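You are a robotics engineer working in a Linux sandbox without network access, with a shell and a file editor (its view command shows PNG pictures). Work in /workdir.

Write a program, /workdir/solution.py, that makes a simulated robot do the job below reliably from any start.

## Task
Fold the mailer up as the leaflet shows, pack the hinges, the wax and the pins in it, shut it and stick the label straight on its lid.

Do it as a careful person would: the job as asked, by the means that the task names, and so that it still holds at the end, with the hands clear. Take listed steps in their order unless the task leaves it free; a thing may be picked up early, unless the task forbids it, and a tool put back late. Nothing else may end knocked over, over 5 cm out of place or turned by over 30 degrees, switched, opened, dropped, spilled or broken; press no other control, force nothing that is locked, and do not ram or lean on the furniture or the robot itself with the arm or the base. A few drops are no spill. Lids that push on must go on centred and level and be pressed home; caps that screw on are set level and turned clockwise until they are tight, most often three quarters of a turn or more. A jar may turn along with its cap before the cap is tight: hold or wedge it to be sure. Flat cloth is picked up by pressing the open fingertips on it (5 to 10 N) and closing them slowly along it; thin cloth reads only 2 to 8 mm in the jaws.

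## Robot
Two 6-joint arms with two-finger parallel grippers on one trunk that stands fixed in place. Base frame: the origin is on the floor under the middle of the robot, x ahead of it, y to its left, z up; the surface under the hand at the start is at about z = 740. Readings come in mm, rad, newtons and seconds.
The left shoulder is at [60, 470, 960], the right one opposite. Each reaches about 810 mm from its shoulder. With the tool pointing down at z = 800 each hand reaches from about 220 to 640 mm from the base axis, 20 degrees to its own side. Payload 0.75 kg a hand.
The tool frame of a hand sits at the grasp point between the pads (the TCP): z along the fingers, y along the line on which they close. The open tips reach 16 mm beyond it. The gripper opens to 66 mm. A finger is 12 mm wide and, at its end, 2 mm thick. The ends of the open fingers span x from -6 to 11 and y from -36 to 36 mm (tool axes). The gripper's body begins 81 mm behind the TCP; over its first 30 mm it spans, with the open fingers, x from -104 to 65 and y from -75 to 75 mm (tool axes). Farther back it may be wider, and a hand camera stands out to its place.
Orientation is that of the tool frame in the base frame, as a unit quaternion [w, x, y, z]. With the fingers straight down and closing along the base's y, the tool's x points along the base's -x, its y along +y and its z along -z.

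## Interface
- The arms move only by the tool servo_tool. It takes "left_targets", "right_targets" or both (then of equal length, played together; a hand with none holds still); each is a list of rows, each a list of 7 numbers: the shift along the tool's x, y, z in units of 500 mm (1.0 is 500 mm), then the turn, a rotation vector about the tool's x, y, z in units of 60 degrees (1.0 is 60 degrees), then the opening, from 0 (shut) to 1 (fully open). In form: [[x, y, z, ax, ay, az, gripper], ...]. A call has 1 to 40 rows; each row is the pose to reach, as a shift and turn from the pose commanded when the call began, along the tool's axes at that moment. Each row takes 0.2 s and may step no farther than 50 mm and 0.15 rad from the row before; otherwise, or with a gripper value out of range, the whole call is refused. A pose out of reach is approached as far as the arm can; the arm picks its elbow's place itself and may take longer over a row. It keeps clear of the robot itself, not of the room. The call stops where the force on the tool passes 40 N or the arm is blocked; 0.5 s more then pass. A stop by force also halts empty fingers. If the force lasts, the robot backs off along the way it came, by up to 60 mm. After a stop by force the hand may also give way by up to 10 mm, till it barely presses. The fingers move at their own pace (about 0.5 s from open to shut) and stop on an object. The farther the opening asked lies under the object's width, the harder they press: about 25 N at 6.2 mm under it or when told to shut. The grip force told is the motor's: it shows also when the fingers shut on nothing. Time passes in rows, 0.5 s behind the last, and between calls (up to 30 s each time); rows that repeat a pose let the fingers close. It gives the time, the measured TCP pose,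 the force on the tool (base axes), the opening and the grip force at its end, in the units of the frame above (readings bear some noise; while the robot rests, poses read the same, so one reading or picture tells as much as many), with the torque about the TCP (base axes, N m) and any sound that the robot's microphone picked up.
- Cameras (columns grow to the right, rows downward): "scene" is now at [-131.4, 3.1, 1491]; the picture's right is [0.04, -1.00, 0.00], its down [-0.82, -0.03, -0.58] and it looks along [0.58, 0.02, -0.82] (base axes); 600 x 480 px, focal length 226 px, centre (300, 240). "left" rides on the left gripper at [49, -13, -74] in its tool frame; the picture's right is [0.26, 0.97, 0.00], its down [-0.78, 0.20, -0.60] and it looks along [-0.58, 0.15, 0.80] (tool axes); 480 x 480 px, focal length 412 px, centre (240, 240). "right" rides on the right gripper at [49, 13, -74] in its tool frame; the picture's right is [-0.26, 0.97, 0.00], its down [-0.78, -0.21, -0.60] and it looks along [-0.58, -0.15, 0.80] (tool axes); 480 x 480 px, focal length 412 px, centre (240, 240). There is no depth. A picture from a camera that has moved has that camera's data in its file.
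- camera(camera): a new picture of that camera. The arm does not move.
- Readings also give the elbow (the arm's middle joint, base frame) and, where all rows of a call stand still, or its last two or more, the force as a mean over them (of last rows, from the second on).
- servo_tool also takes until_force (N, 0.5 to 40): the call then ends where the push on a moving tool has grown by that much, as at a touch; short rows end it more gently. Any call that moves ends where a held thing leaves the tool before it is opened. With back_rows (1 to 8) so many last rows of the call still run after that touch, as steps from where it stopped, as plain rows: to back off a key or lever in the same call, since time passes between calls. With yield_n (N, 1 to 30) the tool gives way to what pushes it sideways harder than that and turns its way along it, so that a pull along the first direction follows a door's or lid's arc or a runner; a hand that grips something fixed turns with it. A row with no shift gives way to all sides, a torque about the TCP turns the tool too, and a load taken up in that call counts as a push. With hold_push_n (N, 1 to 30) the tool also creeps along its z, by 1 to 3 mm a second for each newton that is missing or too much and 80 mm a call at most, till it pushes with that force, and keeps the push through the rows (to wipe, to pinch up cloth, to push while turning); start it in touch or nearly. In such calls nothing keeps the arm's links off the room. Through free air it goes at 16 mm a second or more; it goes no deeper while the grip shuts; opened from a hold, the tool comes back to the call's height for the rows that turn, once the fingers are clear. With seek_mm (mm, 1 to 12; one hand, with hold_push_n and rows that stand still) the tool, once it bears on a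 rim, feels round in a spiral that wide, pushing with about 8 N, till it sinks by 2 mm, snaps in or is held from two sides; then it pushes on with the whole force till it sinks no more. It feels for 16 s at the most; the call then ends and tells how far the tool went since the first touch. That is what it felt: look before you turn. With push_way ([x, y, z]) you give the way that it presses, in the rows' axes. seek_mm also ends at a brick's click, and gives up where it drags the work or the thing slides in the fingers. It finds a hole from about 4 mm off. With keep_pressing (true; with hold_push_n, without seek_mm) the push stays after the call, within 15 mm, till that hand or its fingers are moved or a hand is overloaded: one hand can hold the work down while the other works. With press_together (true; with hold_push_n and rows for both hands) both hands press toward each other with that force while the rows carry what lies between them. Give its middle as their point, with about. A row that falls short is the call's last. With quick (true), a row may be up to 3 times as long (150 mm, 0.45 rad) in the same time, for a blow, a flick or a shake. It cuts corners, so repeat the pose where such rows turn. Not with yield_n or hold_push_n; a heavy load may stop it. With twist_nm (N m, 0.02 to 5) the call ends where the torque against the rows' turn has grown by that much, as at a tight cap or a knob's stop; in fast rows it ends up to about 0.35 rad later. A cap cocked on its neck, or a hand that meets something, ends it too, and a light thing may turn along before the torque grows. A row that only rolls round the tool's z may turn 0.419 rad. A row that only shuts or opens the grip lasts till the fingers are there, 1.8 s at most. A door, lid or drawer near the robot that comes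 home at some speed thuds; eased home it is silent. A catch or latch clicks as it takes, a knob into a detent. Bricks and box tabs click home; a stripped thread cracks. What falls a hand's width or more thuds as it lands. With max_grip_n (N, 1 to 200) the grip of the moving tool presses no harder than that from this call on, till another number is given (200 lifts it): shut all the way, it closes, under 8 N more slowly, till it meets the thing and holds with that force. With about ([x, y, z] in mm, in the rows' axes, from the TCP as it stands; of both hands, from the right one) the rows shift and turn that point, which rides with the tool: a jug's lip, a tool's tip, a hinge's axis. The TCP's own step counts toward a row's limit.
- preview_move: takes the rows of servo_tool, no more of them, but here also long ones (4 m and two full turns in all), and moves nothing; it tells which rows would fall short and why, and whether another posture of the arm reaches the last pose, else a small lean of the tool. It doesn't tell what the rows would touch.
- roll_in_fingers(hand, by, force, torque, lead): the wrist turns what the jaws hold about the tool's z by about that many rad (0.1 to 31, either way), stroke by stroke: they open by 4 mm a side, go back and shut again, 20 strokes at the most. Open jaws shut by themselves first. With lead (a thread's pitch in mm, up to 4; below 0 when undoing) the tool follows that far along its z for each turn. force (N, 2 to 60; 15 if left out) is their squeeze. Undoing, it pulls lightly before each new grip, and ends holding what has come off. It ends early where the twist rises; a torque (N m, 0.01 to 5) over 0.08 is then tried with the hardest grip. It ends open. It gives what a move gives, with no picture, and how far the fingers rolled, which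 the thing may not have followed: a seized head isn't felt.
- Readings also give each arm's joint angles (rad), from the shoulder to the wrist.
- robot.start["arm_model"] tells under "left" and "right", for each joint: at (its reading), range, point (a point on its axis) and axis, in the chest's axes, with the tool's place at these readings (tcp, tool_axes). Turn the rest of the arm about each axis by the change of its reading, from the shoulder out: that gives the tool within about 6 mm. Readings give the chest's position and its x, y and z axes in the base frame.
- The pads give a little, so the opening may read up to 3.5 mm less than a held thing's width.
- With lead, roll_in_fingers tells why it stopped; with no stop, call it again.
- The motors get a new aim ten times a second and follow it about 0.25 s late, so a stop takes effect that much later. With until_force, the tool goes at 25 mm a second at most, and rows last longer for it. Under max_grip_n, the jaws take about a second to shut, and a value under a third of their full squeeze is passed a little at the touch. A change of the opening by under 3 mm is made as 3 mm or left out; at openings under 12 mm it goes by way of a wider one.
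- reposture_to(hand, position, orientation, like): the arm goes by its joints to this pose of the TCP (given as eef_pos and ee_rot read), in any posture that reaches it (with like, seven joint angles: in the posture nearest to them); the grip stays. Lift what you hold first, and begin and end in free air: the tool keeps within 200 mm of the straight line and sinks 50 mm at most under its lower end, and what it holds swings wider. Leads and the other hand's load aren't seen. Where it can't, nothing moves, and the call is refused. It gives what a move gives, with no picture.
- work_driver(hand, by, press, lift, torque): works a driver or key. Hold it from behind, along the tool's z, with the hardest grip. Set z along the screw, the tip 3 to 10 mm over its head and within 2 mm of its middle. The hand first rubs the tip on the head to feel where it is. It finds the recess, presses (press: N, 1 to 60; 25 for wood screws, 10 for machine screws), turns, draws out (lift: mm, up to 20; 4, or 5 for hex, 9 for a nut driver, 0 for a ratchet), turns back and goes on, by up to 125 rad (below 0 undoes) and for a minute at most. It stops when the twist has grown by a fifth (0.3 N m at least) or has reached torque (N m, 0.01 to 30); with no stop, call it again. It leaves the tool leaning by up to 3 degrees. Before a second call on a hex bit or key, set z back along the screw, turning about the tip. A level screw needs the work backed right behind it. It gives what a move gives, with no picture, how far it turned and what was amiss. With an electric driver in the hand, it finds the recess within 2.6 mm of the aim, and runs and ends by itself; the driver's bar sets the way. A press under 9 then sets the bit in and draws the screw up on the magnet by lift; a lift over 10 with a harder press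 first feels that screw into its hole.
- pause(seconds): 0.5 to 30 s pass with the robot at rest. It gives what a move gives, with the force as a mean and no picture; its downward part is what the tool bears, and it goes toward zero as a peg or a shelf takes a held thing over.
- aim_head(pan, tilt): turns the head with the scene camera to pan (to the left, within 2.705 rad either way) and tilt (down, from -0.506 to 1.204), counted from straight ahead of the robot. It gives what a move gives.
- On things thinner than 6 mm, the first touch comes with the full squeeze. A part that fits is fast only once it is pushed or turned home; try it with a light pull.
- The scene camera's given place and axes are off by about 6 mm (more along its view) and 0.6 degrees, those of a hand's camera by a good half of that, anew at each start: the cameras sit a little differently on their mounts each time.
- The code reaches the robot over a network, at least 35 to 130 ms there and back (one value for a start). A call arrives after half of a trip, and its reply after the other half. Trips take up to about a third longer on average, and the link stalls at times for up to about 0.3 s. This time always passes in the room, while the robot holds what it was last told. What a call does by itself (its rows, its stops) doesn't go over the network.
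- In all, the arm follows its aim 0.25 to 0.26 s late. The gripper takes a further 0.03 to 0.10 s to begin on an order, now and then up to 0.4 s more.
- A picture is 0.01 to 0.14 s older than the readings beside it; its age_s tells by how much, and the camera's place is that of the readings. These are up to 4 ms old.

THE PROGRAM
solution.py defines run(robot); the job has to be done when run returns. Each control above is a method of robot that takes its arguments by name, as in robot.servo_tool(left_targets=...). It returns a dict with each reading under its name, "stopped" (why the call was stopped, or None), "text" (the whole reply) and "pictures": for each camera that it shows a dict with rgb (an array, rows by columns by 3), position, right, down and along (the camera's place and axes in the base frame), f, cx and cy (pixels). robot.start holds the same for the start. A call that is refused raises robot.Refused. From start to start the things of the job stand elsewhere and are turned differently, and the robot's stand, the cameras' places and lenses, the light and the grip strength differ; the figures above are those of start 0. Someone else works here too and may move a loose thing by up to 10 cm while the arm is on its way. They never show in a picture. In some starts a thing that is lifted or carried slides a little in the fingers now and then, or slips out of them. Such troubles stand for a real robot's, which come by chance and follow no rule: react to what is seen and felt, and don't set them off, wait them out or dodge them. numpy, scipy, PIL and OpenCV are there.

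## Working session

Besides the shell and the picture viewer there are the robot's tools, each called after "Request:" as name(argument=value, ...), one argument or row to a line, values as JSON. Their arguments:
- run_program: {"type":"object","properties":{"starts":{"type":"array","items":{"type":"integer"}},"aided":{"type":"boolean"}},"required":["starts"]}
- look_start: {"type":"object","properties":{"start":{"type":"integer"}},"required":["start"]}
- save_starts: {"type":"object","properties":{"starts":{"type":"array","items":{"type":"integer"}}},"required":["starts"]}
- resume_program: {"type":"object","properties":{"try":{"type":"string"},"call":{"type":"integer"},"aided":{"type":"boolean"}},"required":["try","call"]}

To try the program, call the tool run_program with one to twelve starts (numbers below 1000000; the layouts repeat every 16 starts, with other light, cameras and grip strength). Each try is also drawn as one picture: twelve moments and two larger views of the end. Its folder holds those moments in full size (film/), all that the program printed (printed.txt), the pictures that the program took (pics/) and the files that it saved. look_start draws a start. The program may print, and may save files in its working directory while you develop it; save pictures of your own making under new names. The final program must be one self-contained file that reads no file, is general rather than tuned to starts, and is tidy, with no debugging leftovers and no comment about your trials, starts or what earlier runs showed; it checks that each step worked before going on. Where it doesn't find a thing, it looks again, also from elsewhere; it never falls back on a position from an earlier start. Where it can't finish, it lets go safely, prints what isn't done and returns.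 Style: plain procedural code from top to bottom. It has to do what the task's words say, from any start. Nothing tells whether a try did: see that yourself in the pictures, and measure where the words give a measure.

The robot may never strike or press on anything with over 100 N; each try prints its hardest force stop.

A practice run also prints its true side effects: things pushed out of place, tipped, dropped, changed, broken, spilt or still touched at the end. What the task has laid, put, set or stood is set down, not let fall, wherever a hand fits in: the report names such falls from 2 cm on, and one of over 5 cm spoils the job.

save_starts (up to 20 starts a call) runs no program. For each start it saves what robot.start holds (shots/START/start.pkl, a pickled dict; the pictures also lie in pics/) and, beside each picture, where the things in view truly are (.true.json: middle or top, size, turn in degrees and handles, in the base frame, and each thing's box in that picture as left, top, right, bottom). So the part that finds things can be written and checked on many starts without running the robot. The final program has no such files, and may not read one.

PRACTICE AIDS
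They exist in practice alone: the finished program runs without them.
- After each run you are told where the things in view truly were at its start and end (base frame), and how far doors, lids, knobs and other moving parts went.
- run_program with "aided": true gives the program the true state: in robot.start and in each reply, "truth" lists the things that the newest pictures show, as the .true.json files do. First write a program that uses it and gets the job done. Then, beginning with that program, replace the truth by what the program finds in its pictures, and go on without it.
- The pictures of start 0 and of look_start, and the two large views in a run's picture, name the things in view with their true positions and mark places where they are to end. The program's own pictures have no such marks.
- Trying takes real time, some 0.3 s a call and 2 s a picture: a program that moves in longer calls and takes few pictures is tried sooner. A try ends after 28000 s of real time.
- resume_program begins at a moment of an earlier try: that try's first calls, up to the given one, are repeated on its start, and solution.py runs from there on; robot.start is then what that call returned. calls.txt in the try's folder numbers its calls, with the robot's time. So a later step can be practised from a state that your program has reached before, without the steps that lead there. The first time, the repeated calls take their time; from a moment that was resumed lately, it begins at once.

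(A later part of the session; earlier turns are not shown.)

Request:
resume_program(
  try="093_start7",
  call=954,
  aided=true,
)

```text
start 7: the program ran to its end; ended at 2228 s after 44 calls; force stops 0; side effects: parcel label is still touched; picture: runs/094_start7/film.png
truly, at the start (base frame, mm): mailer middle [365.0, 29.0, 741.0], turned -107.0 degrees; hinges middle [320.0, 397.0, 753.0], turned -41.0 degrees; mailer inside top [369.0, 28.0, 743.0], turned -107.0 degrees; wax middle [482.0, 465.0, 750.0], turned -83.0 degrees; pins middle [619.0, 186.0, 752.0], turned 80.0 degrees; label middle [417.0, -301.0, 815.0], turned -75.0 degrees; mailer left inner wall middle [420.0, 207.0, 741.0], turned to 0.0 degrees (shut 90.0, open 0.0); mailer left wall top middle [411.0, 179.0, 741.0], turned to 0.0 degrees (shut 90.0, open 0.0); mailer left front ear middle [324.0, 166.0, 741.0], turned to -0.0 degrees (shut 90.0, open 0.0); mailer left outer wall middle [402.0, 149.0, 741.0], turned to -0.0 degrees (shut 90.0, open 0.0); mailer right front ear middle [253.0, -61.0, 741.0], turned to -0.0 degrees (shut 90.0, open 0.0); mailer right outer wall middle [327.0, -92.0, 741.0], turned to -0.0 degrees (shut 90.0, open 0.0); mailer front wall middle [287.0, 53.0, 741.0], turned to 0.0 degrees (shut 90.0, open 0.0); mailer right wall top middle [318.0, -121.0, 741.0], turned to 0.0 degrees (shut 90.0, open 0.0); mailer left back ear middle [477.0, 118.0, 741.0], turned to 0.0 degrees (shut 90.0, open 0.0); mailer right inner wall middle [309.0, -150.0, 741.0], turned to 0.0 degrees (shut 90.0, open 0.0)
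truly, at the end (base frame, mm): label middle [425.0, -2.0, 803.0], turned 48.0 degrees; mailer tuck flap middle [446.0, -51.0, 768.0], turned to 88.2 degrees (shut 90.0, open 0.0); mailer front wall middle [448.0, -53.0, 769.0], turned to 89.6 degrees (shut 90.0, open 0.0); mailer lid middle [409.0, -15.0, 794.0], turned to 91.3 degrees (shut 90.0, open 0.0); mailer left lid wing middle [348.0, -77.0, 774.0], turned to 88.9 degrees (shut 90.0, open 0.0); mailer left wall top middle [343.0, -83.0, 796.0], turned to 90.6 degrees (shut 90.0, open 0.0); mailer left inner wall middle [345.0, -80.0, 769.0], turned to 88.6 degrees (shut 90.0, open 0.0); mailer left outer wall middle [340.0, -85.0, 769.0], turned to 89.5 degrees (shut 90.0, open 0.0); mailer back wall middle [372.0, 22.0, 769.0], turned to 90.9 degrees (shut 90.0, open 0.0); mailer right lid wing middle [471.0, 47.0, 774.0], turned to 88.9 degrees (shut 90.0, open 0.0); mailer right wall top middle [477.0, 52.0, 797.0], turned to 89.7 degrees (shut 90.0, open 0.0); mailer right inner wall middle [474.0, 50.0, 770.0], turned to 89.5 degrees (shut 90.0, open 0.0); mailer right outer wall middle [479.0, 55.0, 769.0], turned to 89.5 degrees (shut 90.0, open 0.0); label feeder middle [466.0, -285.0, 777.0], turned -77.0 degrees; mailer leaflet middle [804.0, 8.0, 873.0], turned -91.0 degrees
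truly, parts that move: mailer left inner wall turns from 90 (shut) to 0 (open) degrees: 0 at the start, 0 to 88.6 on the way, 88.6 at the end; mailer left wall top turns from 90 (shut) to 0 (open) degrees: 0 at the start, 0 to 90.6 on the way, 90.6 at the end; mailer left front ear turns from 90 (shut) to 0 (open) degrees: -0 at the start, -0 to -0 on the way, -0 at the end; mailer left outer wall turns from 90 (shut) to 0 (open) degrees: -0 at the start, -0 to 89.5 on the way, 89.5 at the end; mailer right front ear turns from 90 (shut) to 0 (open) degrees: -0 at the start, -0 to -0 on the way, -0 at the end; mailer right outer wall turns from 90 (shut) to 0 (open) degrees: -0 at the start, -0 to 89.5 on the way, 89.5 at the end; mailer front wall turns from 90 (shut) to 0 (open) degrees: 0 at the start, 0 to 89.6 on the way, 89.6 at the end; mailer right wall top turns from 90 (shut) to 0 (open) degrees: 0 at the start, 0 to 89.7 on the way, 89.7 at the end
start label [20.5  4.9 77. ] 0 29 [798.0, 835.0] [90.0, 70.0, 0.0]
   tip [-11.8 -15.3  83.3]
7 label [19.8  4.2 72. ] 1 22 [797.0, 826.0] [90.0, 70.0, 0.0]
   tip [-13.5 -17.   76.7]
14 label [20.5  4.9 67. ] 2 13 [797.0, 818.0] [90.0, 70.0, 0.0]
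   tip [-13.4 -17.8  68.3]
20 label [19.8  5.7 66. ] 2 11 [797.0, 816.0] [90.0, 70.0, 0.0]
   tip [-12.1 -18.4  66.6]
untwist label [17.   7.1 63. ] 4 4 [797.0, 809.0] [90.0, 70.0, 0.0]
   tip [-14.4 -17.9  62.2]
('yaw', 4) label [16.3  6.4 63. ] 7 3 [797.0, 808.0] [90.0, 70.0, 0.0]
   tip [-14.5 -20.6  61.1]
('yaw', -4) label [20.5  4.9 64. ] 0 6 [797.0, 811.0] [90.0, 70.0, 0.0]
   tip [-12.7 -17.7  63.8]
('yaw', 0) label [19.8 -1.4 62. ] 3 3 [797.0, 807.0] [90.0, 70.0, 0.0]
   tip [-12.9 -25.5  60.7]
u+6 label [22.6  5.7 63. ] 4 4 [797.0, 808.0] [90.0, 70.0, 0.0]
   tip [ -8.2 -18.8  61.6]
v-6 label [19.1 -2.1 63. ] 3 4 [797.0, 808.0] [90.0, 70.0, 0.0]
   tip [-12.  -26.1  61.4]
```

```bash
cd /workdir; ls; wc -l dev/*.py; cat dev/mk.sh; cat dev/p1_kin.py dev/p2_move.py
```

```text
all_scene.png
dev
m.png
m2.png
pics
runs
shots
solution.py
start0
   101 dev/base0.py
    42 dev/c1.py
    20 dev/c2.py
    47 dev/c3.py
    19 dev/c4.py
    21 dev/c5.py
    15 dev/c6.py
    10 dev/c7.py
    24 dev/c8.py
     8 dev/c9.py
    25 dev/cal1.py
    49 dev/clr.py
    13 dev/crop.py
    55 dev/dbg.py
    13 dev/err0.py
    38 dev/err1.py
    16 dev/err2.py
    82 dev/fit0.py
    18 dev/geo.py
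    17 dev/kin.py
    14 dev/mont.py
    34 dev/off.py
   138 dev/p1_kin.py
   159 dev/p2_move.py
    75 dev/p3_model.py
   205 dev/p4_see.py
   108 dev/p5_plan.py
   227 dev/p6_jobs.py
    66 dev/p7_look.py
   261 dev/p8_fold.py
   166 dev/p91_label.py
   136 dev/p9_pack.py
    14 dev/stiff.py
    19 dev/t0.py
    15 dev/t1.py
    15 dev/top.py
    17 dev/v1.py
    13 dev/v2.py
    14 dev/v3.py
    18 dev/v4.py
    13 dev/v5.py
     6 dev/v6.py
    12 dev/v7.py
     8 dev/why.py
  2386 total
cd /workdir/dev; cat p[0-9]*_*.py dbg.py ${1:-t1.py} > ../solution.py
import numpy as np
import cv2
from scipy.ndimage import map_coordinates
from scipy.optimize import least_squares
from scipy.spatial import cKDTree
from scipy.spatial.transform import Rotation as Rot

HANDS = ('left', 'right')
SIDE = {'left': 1, 'right': -1}
TABLE = 740.0
UP = np.array([0.0, 0.0, 1.0])
DOWN = np.diag([-1.0, 1.0, -1.0])
JOINTS = [0, 1, 3, 4, 5, 6]
STIFFNESS = np.array([50.0, 265.0, 227.0, 14.0, 40.0, 10.0])
TIP = np.array([2.0, 0.0, 16.0])
BODY = np.array([(x, y, z) for xs, ys, zs in (((-18, 25), (-76, 76), (-100, -76)), ((62,), (-25, 25), (-92, -74)), ((-108,), (-28, 0, 28), (-138, -98)), ((-25, 29), (-58, 58), (-48,)))
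                 for x in xs for y in ys for z in zs], float)
S = {}


class Failed(Exception):
    pass


class Bumped(Exception):
    pass


def unit(v):
    v = np.asarray(v, float)
    return v / np.linalg.norm(v)


def expm(v):
    return cv2.Rodrigues(np.asarray(v, float))[0]


def logm(R):
    return Rot.from_matrix(R).as_rotvec()


def turn(axis, degrees):
    return expm(unit(axis) * np.radians(degrees))


def rot_y(a):
    c, s, R = np.cos(a), np.sin(a), np.zeros(np.shape(a) + (3, 3))
    R[..., 1, 1], R[..., 0, 0], R[..., 2, 2], R[..., 0, 2], R[..., 2, 0] = 1, c, c, s, -s
    return R


def rot_z(a):
    c, s, R = np.cos(a), np.sin(a), np.zeros(np.shape(a) + (3, 3))
    R[..., 2, 2], R[..., 0, 0], R[..., 1, 1], R[..., 1, 0], R[..., 0, 1] = 1, c, c, s, -s
    return R


def wrap(a, period=2 * np.pi):
    return (a + period / 2) % period - period / 2


def frame(z, x_hint):
    z = unit(z)
    x = unit(np.asarray(x_hint, float) - z * np.dot(x_hint, z))
    return np.array([x, np.cross(z, x), z]).T


def shoulder(h):
    return np.array([60.0, 470.0 * SIDE[h], 960.0])


def fk(h, q):
    s = -SIDE[h]
    upper = rot_z(s * q[0]) @ rot_y(q[1])
    fore = upper @ rot_y(q[2])
    R = fore @ rot_z(s * q[3]) @ rot_y(q[4]) @ rot_z(s * q[5])
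    return shoulder(h) + upper @ [59.55, 0, 300] + 300 * fore[:, 2] + 200 * R[:, 2], R


def ik(h, p, R, like=None):
    """Joint angles for one pose or an array of poses; with like, the solution nearest to those angles."""
    s = -SIDE[h]
    x, y, z = np.moveaxis(p - 200 * R[..., 2] - shoulder(h), -1, 0)
    upper, crank = np.hypot(59.55, 300), np.arctan2(59.55, 300)
    bend = np.arccos(np.clip((x * x + y * y + z * z - upper ** 2 - 300 ** 2) / (600 * upper), -1, 1))
    waist = np.arctan2(y, x)
    lean = np.arctan2(np.hypot(x, y), z) - np.arctan2(300 * np.sin(bend), upper + 300 * np.cos(bend)) - crank
    W = (rot_z(waist) @ rot_y(lean + bend + crank)).swapaxes(-1, -2) @ R
    a, b, c = np.arctan2(W[..., 1, 2], W[..., 0, 2]), np.arccos(np.clip(W[..., 2, 2], -1, 1)), np.arctan2(W[..., 2, 1], -W[..., 2, 0])
    q = np.stack([s * waist, lean, bend + crank, s * a, b, s * c], -1)
    if like is None:
        return q
    both = [q, q * [1, 1, 1, 1, -1, 1] + [0, 0, 0, np.pi, 0, np.pi]]
    return min((like + wrap(x - like) for x in both), key=lambda x: np.abs(x - like).sum())


def true_fk(h, q, cal=None):
    """The tool's real pose at these joint readings; cal holds joint zeros, shoulder and camera mount errors."""
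    cal = S['cal'][h] if cal is None else cal
    p, R = fk(h, q + cal[:6])
    B = expm(cal[9:12])
    return B @ (p - shoulder(h)) + shoulder(h) + cal[6:9], B @ R


def true_ik(h, p, R, like=None):
    cal = S['cal'][h]
    B = expm(cal[9:12])
    near = None if like is None else like + cal[:6]
    return ik(h, B.T @ (p - shoulder(h) - cal[6:9]) + shoulder(h), B.T @ R, near) - cal[:6]


def read_pose(reply, h):
    w, x, y, z = reply[h + '_ee_rot']
    return np.array(reply[h + '_eef_pos'], float), Rot.from_quat([x, y, z, w]).as_matrix()


def joints(h, reply=None):
    reply = S['reply'] if reply is None else reply
    return ik(h, *read_pose(reply, h), np.array(reply[h + '_joint angles'])[JOINTS])


def where(h, point=TIP):
    p, R = true_fk(h, joints(h))
    return p + R @ point


def jacobian(h, q, point=np.zeros(3)):
    """How a point of the tool moves (mm) and the tool turns for each joint's radian."""
    s = -SIDE[h]
    upper = rot_z(s * q[0]) @ rot_y(q[1])
    fore = upper @ rot_y(q[2])
    rolled = fore @ rot_z(s * q[3])
    p, R = fk(h, q)
    elbow, wrist = shoulder(h) + upper @ [59.55, 0, 300], p - 200 * R[:, 2]
    axes = np.array([s * UP, upper[:, 1], upper[:, 1], s * fore[:, 2], rolled[:, 1], s * R[:, 2]])
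    pivots = np.array([shoulder(h), shoulder(h), elbow, wrist, wrist, wrist])
    return np.vstack([np.cross(axes, p + R @ point - pivots).T, axes.T])


def begin(robot):
    S.update(robot=robot, reply=robot.start, cal={'scene': np.zeros(6)}, places=[], clicks=0, unsure=set(), dice=np.random.default_rng(1), sent={}, aim={}, grip={}, push={}, way={}, sag={}, lag={}, mount={})
    for h in HANDS:
        p, R = read_pose(robot.start, h)
        pic = robot.start['pictures'][h]
        S['cal'][h] = np.zeros(18)
        S['sent'][h] = (p, R)
        S['aim'][h] = joints(h)
        S['grip'][h] = 1.0
        S['push'][h] = np.zeros(3)
        S['way'][h] = np.zeros(6)
        S['sag'][h] = np.radians([0, 0.35, -0.05, 0, 0.1, 0])
        S['lag'][h] = np.radians([0.1, 0.8, 0.5, 0.15, 0.28, 0.15])
        S['mount'][h] = (R.T @ (pic['position'] - p), R.T @ pic_axes(pic))


def call(tool, **arguments):
    """Uses one of the robot's controls, keeps its readings, and counts the clicks that were heard."""
    S['reply'] = getattr(S['robot'], tool)(**arguments)
    S['clicks'] += S['reply']['text'].count('click')
    return S['reply']


def pic_axes(pic):
    return Rot.from_matrix(np.array([pic['right'], pic['down'], pic['along']]).T).as_matrix()


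def aimed(h):
    return true_fk(h, S['aim'][h])


def at(point, R, tool_point=TIP, grip=None, push=(0, 0, 0)):
    """A way point: a point of the tool at a point of the room, pushing there with a force (N)."""
    return np.asarray(point, float) - R @ tool_point, R, grip, np.asarray(push, float), tool_point


def trace(h, points, step, after=None):
    """Rows of joint angles, opening and extra deflection along straight lines through the way points."""
    q, grip, push = after[:3] if after else (S['aim'][h], S['grip'][h], S['push'][h])
    p, R = true_fk(h, q)
    rows = []
    for p1, R1, grip1, push1, tool_point in points:
        spin = logm(R.T @ R1)
        a, b = p + R @ tool_point, p1 + R1 @ tool_point
        n = int(np.ceil(max(1, np.linalg.norm(b - a) / step, np.linalg.norm(spin) / min(0.11, step / 120), np.linalg.norm(push1 - push) / 4)))
        grip = grip if grip1 is None else grip1
        for t in np.arange(1, n + 1) / n:
            Rt, force = R @ expm(spin * t), push + (push1 - push) * t
            q = true_ik(h, a + (b - a) * t - Rt @ tool_point, Rt, q)
            rows.append((q, grip, force, jacobian(h, q, tool_point)[:3].T @ force / 1000 / STIFFNESS))
        p, R, push = p1, R1, push1
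    return rows


def lead(h, rows):
    """Poses to command for the rows, leading each joint by the lag that its friction causes."""
    (p0, R0), q0, way, steps = S['sent'][h], S['aim'][h], S['way'][h], []
    for (q, grip, force, deflection), (next_q, *_) in zip(rows, rows[1:] + rows[-1:]):
        way = np.clip(way + ((next_q - q0) / np.radians(0.02) if force.any() else (q - q0) / np.radians(0.06)), -1, 1)
        p, R = fk(h, q + way * S['lag'][h] - S['sag'][h] + deflection)
        spin = logm(R0.T @ R)
        n = int(max(np.linalg.norm(p - p0) / 48, np.linalg.norm(spin) / 0.145)) + 1
        steps += [(p0 + (p - p0) * t, R0 @ expm(spin * t), float(grip)) for t in np.arange(1, n + 1) / n]
        p0, R0, q0 = p, R, q
    S['aim'][h], S['way'][h], S['grip'][h], S['push'][h] = q, way, grip, force
    return steps


def play(rows, **options):
    """Sends each hand its rows, spread over the same time. Tells whether all were played."""
    steps = {h: lead(h, rows[h]) for h in rows}
    count = max(map(len, steps.values()))
    for first in range(0, count, 40):
        targets = {}
        for h in steps:
            (p0, R0), part = S['sent'][h], [steps[h][k * len(steps[h]) // count] for k in range(first, min(first + 40, count))]
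            targets[h + '_targets'] = [[*map(float, R0.T @ (p - p0) / 500), *map(float, logm(R0.T @ R) / np.radians(60)), grip] for p, R, grip in part]
            S['sent'][h] = part[-1][:2]
        reply = call('servo_tool', **targets, **options)
        if reply['stopped'] or 'short by' in reply['text']:
            return halted(rows, reply)
    return True


def halted(moving, reply):
    """After a stop the hands' commands are their measured poses. A touch that was asked for is no bump."""
    print('STOP', reply['stopped'], [x for x in reply['text'].split('\n') if 'short' in x])
    for h in HANDS if reply['stopped'] else moving:
        if h in moving or h in reply['stopped']:
            S['sent'][h], S['aim'][h], S['push'][h] = read_pose(reply, h), joints(h), np.zeros(3)
        S['unsure'].add(h)
    if 'limit' in (reply['stopped'] or '') or 'blocked' in (reply['stopped'] or ''):
        raise Bumped(reply['stopped'])
    return False


def together(points, step=9):
    return play({h: trace(h, points[h], step) for h in points})


def move(h, *points, step=25, **options):
    return play({h: trace(h, points, step)}, **options)


def settle(h, tolerance=0.8, tries=3):
    """In free air: steers the joints on to their aim."""
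    goal, sag = S['aim'][h], S['sag'][h]
    for k in range(tries):
        q = joints(h)
        if np.linalg.norm(fk(h, goal)[0] - fk(h, q)[0]) < tolerance:
            break
        short = np.sign(goal - q) == np.sign(S['way'][h])
        S['sag'][h] = S['sag'][h] + np.clip(q - goal, -0.02, 0.02) * short
        S['aim'][h] = q
        play({h: [(goal, S['grip'][h], np.zeros(3), np.zeros(6))]})
    S['sag'][h] = sag


def jaws(h, width, force=200):
    """Only opens or shuts the grip, and gives the opening that it comes to."""
    S['grip'][h] = width / 66
    return call('servo_tool', **{h + '_targets': [[0, 0, 0, 0, 0, 0, width / 66]]}, max_grip_n=force)[h + '_gripper_width']


def wait(seconds):
    call('pause', seconds=seconds)


def travel(h, *points, height=None, step=25, **options):
    """Rises till the hand is over all that is near, crosses by turning the joints, and comes down through the way points."""
    height = TABLE + (max(rims(S['box'])[0][:, 2].max() - TABLE + 25, 110) if height is None else height)

    def lifted(p, R):
        return p + UP * max(height - (p + np.vstack([BODY, TIP]) @ R.T)[:, 2].min(), 0), R

    p0, R0 = lifted(*aimed(h))
    rows = trace(h, [at(p0, R0, np.zeros(3))], 30)
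    q0, q1 = rows[-1][0], true_ik(h, *lifted(*points[0][:2]))
    n = int(np.ceil(max(1, np.abs(q1 - q0) @ [14, 12, 10, 8, 8, 7.5] * 0.75, np.abs(q1 - q0).max() * 9)))
    grip = S['grip'][h] if points[0][2] is None else points[0][2]
    for t in np.arange(1, n + 1) / n:
        q = q0 + (q1 - q0) * t
        rows.append((true_ik(h, *lifted(*true_fk(h, q)), q), grip, np.zeros(3), np.zeros(6)))
    return play({h: rows + trace(h, points, step, rows[-1])}, **options)


def park(h):
    home = at([230, 480 * SIDE[h], 1060], DOWN, grip=1)
    if np.linalg.norm(aimed(h)[0] - home[0]) > 25:
        travel(h, home)
    if h in S['unsure']:
        S['unsure'].remove(h)
        print('sync', h, np.degrees(joints(h) - S['aim'][h]))
        p, R = S['sent'][h] = fk(h, S['aim'][h])
        call('reposture_to', hand=h, position=p.tolist(), orientation=np.roll(Rot.from_matrix(R).as_quat(), 1).tolist(), like=np.insert(S['aim'][h], 2, 0).tolist())
        print('sync', h, np.degrees(joints(h) - S['aim'][h]))
```

```bash
cd /workdir; cat dev/p3_model.py dev/p4_see.py
```

```text
# Panels of the blank: parent, a point of the crease (u, v), the way away from the crease, and the panel's length.
PANELS = {'front': ('floor', (0, -54), (0, -1), 55), 'back': ('floor', (0, 54), (0, 1), 55),
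          'lid': ('back', (0, 109), (0, 1), 104.5), 'tuck': ('lid', (0, 213.5), (0, 1), 48.5)}
for end, sign in (('-', -1), ('+', 1)):
    PANELS.update({'front ear' + end: ('front', (95 * sign, -75), (sign, 0), 48), 'back ear' + end: ('back', (95 * sign, 75), (sign, 0), 48),
                   'outer' + end: ('floor', (98 * sign, 0), (sign, 0), 55), 'top' + end: ('outer' + end, (153 * sign, 0), (sign, 0), 7),
                   'inner' + end: ('top' + end, (160 * sign, 0), (sign, 0), 52), 'wing' + end: ('lid', (87 * sign, 173), (sign, 0), 46)})


def placed(panel, box=None):
    """Turn and shift that take a panel's points from the flat layout (u, v, w over the card's middle) to the room."""
    box = S['box'] if box is None else box
    if panel == 'floor':
        return rot_z(box['yaw']), np.array([box['x'], box['y'], TABLE + 1.5])
    parent, point, way, _ = PANELS[panel]
    R, p = placed(parent, box)
    fold, point = expm(np.radians(box[panel]) * np.array([way[1], -way[0], 0])), np.array([*point, 0.0])
    return R @ fold, p + R @ (point - fold @ point)


def spot(panel, u, v, w=0.0, box=None):
    R, p = placed(panel, box)
    return p + R @ [u, v, w]


def crease(panel, along=0.0, box=None):
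    """A point of the crease, the way out over the unfolded panel, the parent's normal and the axis of folding."""
    parent, point, way, _ = PANELS[panel]
    R, p = placed(parent, box)
    out, axis = R @ [*way, 0.0], R @ [way[1], -way[0], 0.0]
    return p + R @ [*point, 0.0] + along * axis, out, R[:, 2], axis


def both_halves(half):
    return half + [(-u, v) for u, v in half[::-1] if u]


SHAPES = {'floor': both_halves([(98, -54), (98, 54)]), 'front': both_halves([(0, -97), (8, -100), (12, -109), (95, -109), (95, -54)]),
          'back': both_halves([(95, 54), (95, 109)]), 'lid': both_halves([(87, 109), (87, 213.5)]),
          'tuck': both_halves([(83, 213.5), (83, 240), (80, 251), (72, 259), (61, 262)])}
for end, sign in (('-', -1), ('+', 1)):
    EAR = [(95, 56), (143, 58), (143, 90), (120, 104), (95, 106)]
    for name, shape in (('back ear', EAR), ('front ear', [(u, -v) for u, v in EAR]), ('outer', [(98, -54), (153, -54), (153, 54), (98, 54)]),
                        ('top', [(153, -51), (160, -51), (160, 51), (153, 51)]),
                        ('inner', [(160, -51), (212, -48), (212, -39), (214, -38), (214, -18), (212, -17), (212, 17), (214, 18), (214, 38), (212, 39), (212, 48), (160, 51)]),
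                        ('wing', [(87, 110), (100, 114), (112, 124), (124, 140), (133, 156), (133, 191), (87, 206)])):
        SHAPES[name + end] = [(u * sign, v) for u, v in shape]


def rim_points(shape, step=4.0):
    """Points along the longer edges of a shape, and the edges' directions there."""
    points, ways = [], []
    for a, b in zip(np.array(shape, float), np.roll(shape, -1, 0)):
        length = np.linalg.norm(b - a)
        for t in np.linspace(2.5, length - 2.5, int(length / step)) if length > 8 else []:
            points.append([*(a + (b - a) * t / length), 0])
            ways.append([*((b - a) / length), 0])
    return np.array(points), np.array(ways)


RIMS = {panel: rim_points(shape) for panel, shape in SHAPES.items()}
RIM_OWNER = np.concatenate([[panel] * len(RIMS[panel][0]) for panel in RIMS])


def rims(box):
    """All rim points of the mailer in the room, with their edges' directions and their panels' normals."""
    poses = {panel: placed(panel, box) for panel in RIMS}
    return (np.vstack([RIMS[k][0] @ R.T + p for k, (R, p) in poses.items()]), np.vstack([RIMS[k][1] @ R.T for k, (R, p) in poses.items()]),
            np.vstack([np.tile(R[:, 2], (len(RIMS[k][0]), 1)) for k, (R, p) in poses.items()]))


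def at_origin(box):
    return dict(box, x=0.0, y=0.0, yaw=0.0)


PRIOR = {h: np.r_[np.radians([1, 0.7, 0.7, 3, 2, 4]), 5, 5, 3, np.radians([0.5] * 3), 2.5, 2.5, 4, np.radians([0.35] * 3)] for h in HANDS}
PRIOR['scene'] = np.r_[7, 7, 7, np.radians([0.6] * 3)]


def camera_pose(view, cal):
    if view['name'] == 'scene':
        return view['given'][0] + cal[:3], expm(cal[3:]) @ view['given'][1]
    p, R = true_fk(view['name'], view['joints'], cal)
    offset, axes = S['mount'][view['name']]
    return p + R @ (offset + cal[12:15]), R @ expm(cal[15:]) @ axes


def look(name):
    pic = S['robot'].camera(camera=name)['pictures'][name]
    rgb = cv2.GaussianBlur(np.asarray(pic['rgb'], np.float32), (0, 0), 0.7) + 4
    view = dict(name=name, rgb=rgb, red=np.log(rgb[..., 0] / rgb[..., 1]), light=rgb.mean(2), f=pic['f'], centre=np.array([pic['cx'], pic['cy']]) - 0.5,
                given=(np.array(pic['position']), pic_axes(pic)), joints=joints(name) if name in HANDS else None)
    view['eye'], view['axes'] = camera_pose(view, S['cal'][name])
    return view


def project(view, points):
    x = (points - view['eye']) @ view['axes']
    return x[..., :2] / np.maximum(x[..., 2:], 10) * view['f'] + view['centre']


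def sample(image, pixels, outside=np.nan):
    return map_coordinates(image, [pixels[..., 1], pixels[..., 0]], order=1, cval=outside)


def seen_from(view, box):
    """The same view with its camera given in the mailer's own frame."""
    M = rot_z(box['yaw'])
    return dict(view, eye=M.T @ (view['eye'] - [box['x'], box['y'], 0]), axes=M.T @ view['axes'])


def card_mask(view, box):
    mask = np.zeros(view['red'].shape, np.uint8)
    for panel, shape in SHAPES.items():
        R, p = placed(panel, box)
        for w in (-1.5, 0, 1.5):
            corners = project(view, np.c_[shape, np.full(len(shape), w)] @ R.T + p)
            cv2.fillPoly(mask, [np.round(np.clip(corners, -3000, 3000) * 16).astype(np.int32)], 1, shift=4)
    return mask


def silhouette(view, box):
    """Rim points that should stand out against the table: their numbers, the face that each is on, and the way out in the picture."""
    P, T, N = rims(box)
    x = project(view, P)
    t = project(view, P + T) - x
    n = t[:, ::-1] * [-1, 1] / (np.linalg.norm(t, axis=1, keepdims=True) + 1e-9)
    index, n = np.tile(np.arange(len(P)), 2), np.vstack([n, -n])
    face = 1.5 * np.sign(((project(view, P + N) - x)[index] * n).sum(1))[:, None]
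    x = project(view, P[index] + face * N[index])
    mask = card_mask(view, box).astype(np.float32)
    free = sum(sample(mask, x + d * n, 1) for d in (2, 4)) < 0.1
    return index[free], face[free], n[free]


def find_edges(view, x, n, reach):
    """Along each way out, the place within reach where brown card gives way to the green table."""
    steps = np.arange(-reach - 4, reach + 4.1, 0.5)
    line = x[:, None] + n[:, None] * steps[:, None]
    red, light = sample(view['red'], line), sample(view['light'], line)
    drop = red[:, 6:-10] - red[:, 10:-6]
    inside, outside = red[:, :-16], red[:, 16:]
    likely = (inside - outside > 0.2) & (inside > -0.02) & (inside < 0.42) & (outside < 0) & (np.minimum(light[:, :-16], light[:, 16:]) > 50)
    drop = np.where(likely, drop, 0)
    return x + n * steps[8 + drop.argmax(1)][:, None], drop.max(1) > 0.06


def fit_view(view, box, reaches, loose=()):
    """Moves the camera round the mailer, and turns the loose panels, till the outline lies on the picture's edges."""
    near, shape = seen_from(view, box), at_origin(box)
    for reach in reaches:
        index, face, n = silhouette(near, shape)
        P, _, N = rims(shape)
        target, found = find_edges(near, project(near, P[index] + face * N[index]), n, reach)
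        if found.sum() < 30:
            return None

        def changed(a):
            return (dict(near, eye=near['eye'] + a[:3], axes=expm(a[3:6] / 300) @ near['axes']),
                    dict(shape, **{panel: shape[panel] + da for panel, da in zip(loose, a[6:])}))

        def misses(a):
            moved, bent = changed(a)
            points, _, normals = rims(bent) if loose else (P, None, N)
            return np.r_[((project(moved, points[index] + face * normals[index]) - target) * n).sum(1)[found], a[:6] * 0.02, a[6:] * 0.2]

        fit = least_squares(misses, np.zeros(6 + len(loose)), loss='cauchy', f_scale=max(reach / 5, 0.7), max_nfev=12)
        near, shape = changed(fit.x)
    good = (np.abs(fit.fun[:found.sum()]) < 1.5).sum()
    spread = np.linalg.inv(fit.jac.T @ fit.jac + 1e-6 * np.eye(len(fit.x)))
    return dict(name=view['name'], joints=view['joints'], given=view['given'], eye=near['eye'], axes=near['axes'], good=good, share=good / len(index),
                weight=np.linalg.cholesky(np.linalg.inv(spread[:6, :6])).T / 5, angles={k: (shape[k], spread[6 + i, 6 + i] ** 0.5) for i, k in enumerate(loose)})


def disagreement(fit, cal, pose):
    eye, axes = camera_pose(fit, cal)
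    M = rot_z(pose[2])
    return fit['weight'] @ np.r_[M.T @ (eye - [pose[0], pose[1], 0]) - fit['eye'], logm(M.T @ axes @ fit['axes'].T) * 300]


def adjust(learn):
    """Finds the mailer's place from the views of it; with learn, also the errors of arms and cameras from all views so far."""
    places, names = S['places'] if learn else S['places'][-1:], list(PRIOR) if learn else []
    cuts = np.cumsum([len(PRIOR[name]) for name in names], dtype=int)

    def unpack(x):
        *errors, poses = np.split(x, cuts)
        return dict(S['cal'], **{name: e * PRIOR[name] for name, e in zip(names, errors)}), poses.reshape(-1, 3) / [1, 1, 100], errors

    def misses(x):
        cal, poses, errors = unpack(x)
        return np.concatenate([disagreement(fit, cal[fit['name']], pose) for place, pose in zip(places, poses) for fit in place['fits']] + errors)

    start = np.concatenate([S['cal'][name] / PRIOR[name] for name in names] + [place['pose'] * [1, 1, 100] for place in places])
    result = least_squares(misses, start, loss='soft_l1', max_nfev=15)
    S['cal'], poses, _ = unpack(result.x)
    for place, pose in zip(places, poses):
        place['pose'] = pose
    S['box'].update(x=poses[-1][0], y=poses[-1][1], yaw=poses[-1][2])
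    return np.sqrt(np.mean(result.fun ** 2))


def new_place():
    S['places'] = [place for place in S['places'] if place['fits']] + [dict(pose=np.array([S['box'][k] for k in ('x', 'y', 'yaw')]), fits=[])]


CELL = 4.0
MAP_X, MAP_Y = np.meshgrid(np.arange(0, 1000, CELL), np.arange(-640, 840, CELL), indexing='ij')


def cells(points):
    """Column and row in the map of the table for points of the room."""
    return (np.asarray(points)[..., 1::-1] - [MAP_Y[0, 0], MAP_X[0, 0]]) / CELL


def from_above(view, image, height=0.0):
    pixels = project(view, np.dstack([MAP_X, MAP_Y, np.full(MAP_X.shape, TABLE + height)])).astype(np.float32)
    return cv2.remap(image, pixels[..., 0], pixels[..., 1], cv2.INTER_LINEAR)


def tints(view):
    """Redness and blueness of each pixel, counted from the table's own green."""
    tint = np.log(view['rgb'][..., ::2] / view['rgb'][..., 1:2])
    above = from_above(view, tint)[(np.abs(MAP_X - 480) < 150) & (np.abs(MAP_Y - 130) < 450) & (from_above(view, view['light']) > 70)]
    green = above[above[:, 0] < -0.08]
    return np.moveaxis(tint - (np.median(green, 0) if len(green) > 50 else [-0.23, -0.05]), -1, 0)


def table_and_card(view):
    """Maps of where the bare table and where brown card are seen."""
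    red, blue, light = (from_above(view, image) for image in (*tints(view), view['light']))
    return (np.abs(red) < 0.1) & (np.abs(blue) < 0.12) & (light > 50), (red > 0.18) & (red < 0.55) & (blue < -0.04) & (blue > -0.4) & (light > 50)


def disk(radius):
    return cv2.getStructuringElement(cv2.MORPH_ELLIPSE, (2 * radius + 1, 2 * radius + 1))


def map_things(view):
    """The table's near edge, and a map of how high the things round the mailer stand: small boxes, the dark label feeder, tall things."""
    table, card = table_and_card(view)
    mailer = cv2.dilate(shadow(view, S['box']), disk(2)) > 0
    S['edge'] = MAP_X[np.argmax((table[:, 110:280].mean(1) > 0.3) & (MAP_X[:, 0] > 170)), 0]
    things = cv2.morphologyEx((~table & ~mailer & (MAP_X > S['edge'] + 15)).astype(np.uint8), cv2.MORPH_OPEN, disk(2))
    count, blobs, stats, _ = cv2.connectedComponentsWithStats(things)
    light, heights = from_above(view, view['light']), np.zeros(count, np.float32)
    for k in range(1, count):
        area, dark = stats[k, 4] * CELL ** 2, np.mean(light[blobs == k] < 0.8 * np.median(light[table]))
        heights[k] = 0 if area < 900 else 76 if 12000 < area < 60000 and dark > 0.4 else 26 if area < 25000 else 300
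    beside = (MAP_Y > 600) & (MAP_X < 640) & (heights[blobs] > 100)
    S['heights'] = cv2.dilate(heights[blobs] * ~beside, disk(2))
    S['bulk'] = np.maximum(S['heights'], cv2.dilate(S['heights'] * (S['heights'] > 40), disk(5)))


def shadow(view, box):
    """The map of the table that the mailer hides from the camera."""
    mask, eye = np.zeros(MAP_X.shape, np.uint8), view['eye']
    for panel, shape in SHAPES.items():
        R, p = placed(panel, box)
        rays = np.c_[shape, np.zeros(len(shape))] @ R.T + p - eye
        cv2.fillPoly(mask, [np.round(cells(eye + rays * (TABLE - eye[2]) / np.minimum(rays[:, 2:], -30)) * 16).astype(np.int32)], 1, shift=4)
    return mask


def spot_mailer(view, turns, within=130):
    """The place and turn, among those given, at which the mailer's outline covers most card and least table."""
    table, card = table_and_card(view)
    picture, best = card.astype(np.float32) - table, (-np.inf,)
    for yaw in turns:
        box = dict(S['box'], yaw=yaw)
        stamp = shadow(view, box).astype(np.float32)
        stamp = 2 * stamp - cv2.dilate(stamp, np.ones((9, 9)))
        x, y, w, h = cv2.boundingRect((stamp != 0).astype(np.uint8))
        scores = cv2.matchTemplate(picture, stamp[y:y + h, x:x + w], cv2.TM_CCORR)
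        row, column = (np.indices(scores.shape) - [[[y]], [[x]]]) * CELL
        k = np.unravel_index(np.where(np.hypot(row, column) < within, scores, -np.inf).argmax(), scores.shape)
        best = max(best, (scores[k] / np.abs(stamp).sum(), box['x'] + row[k], box['y'] + column[k], yaw))
    return best
```

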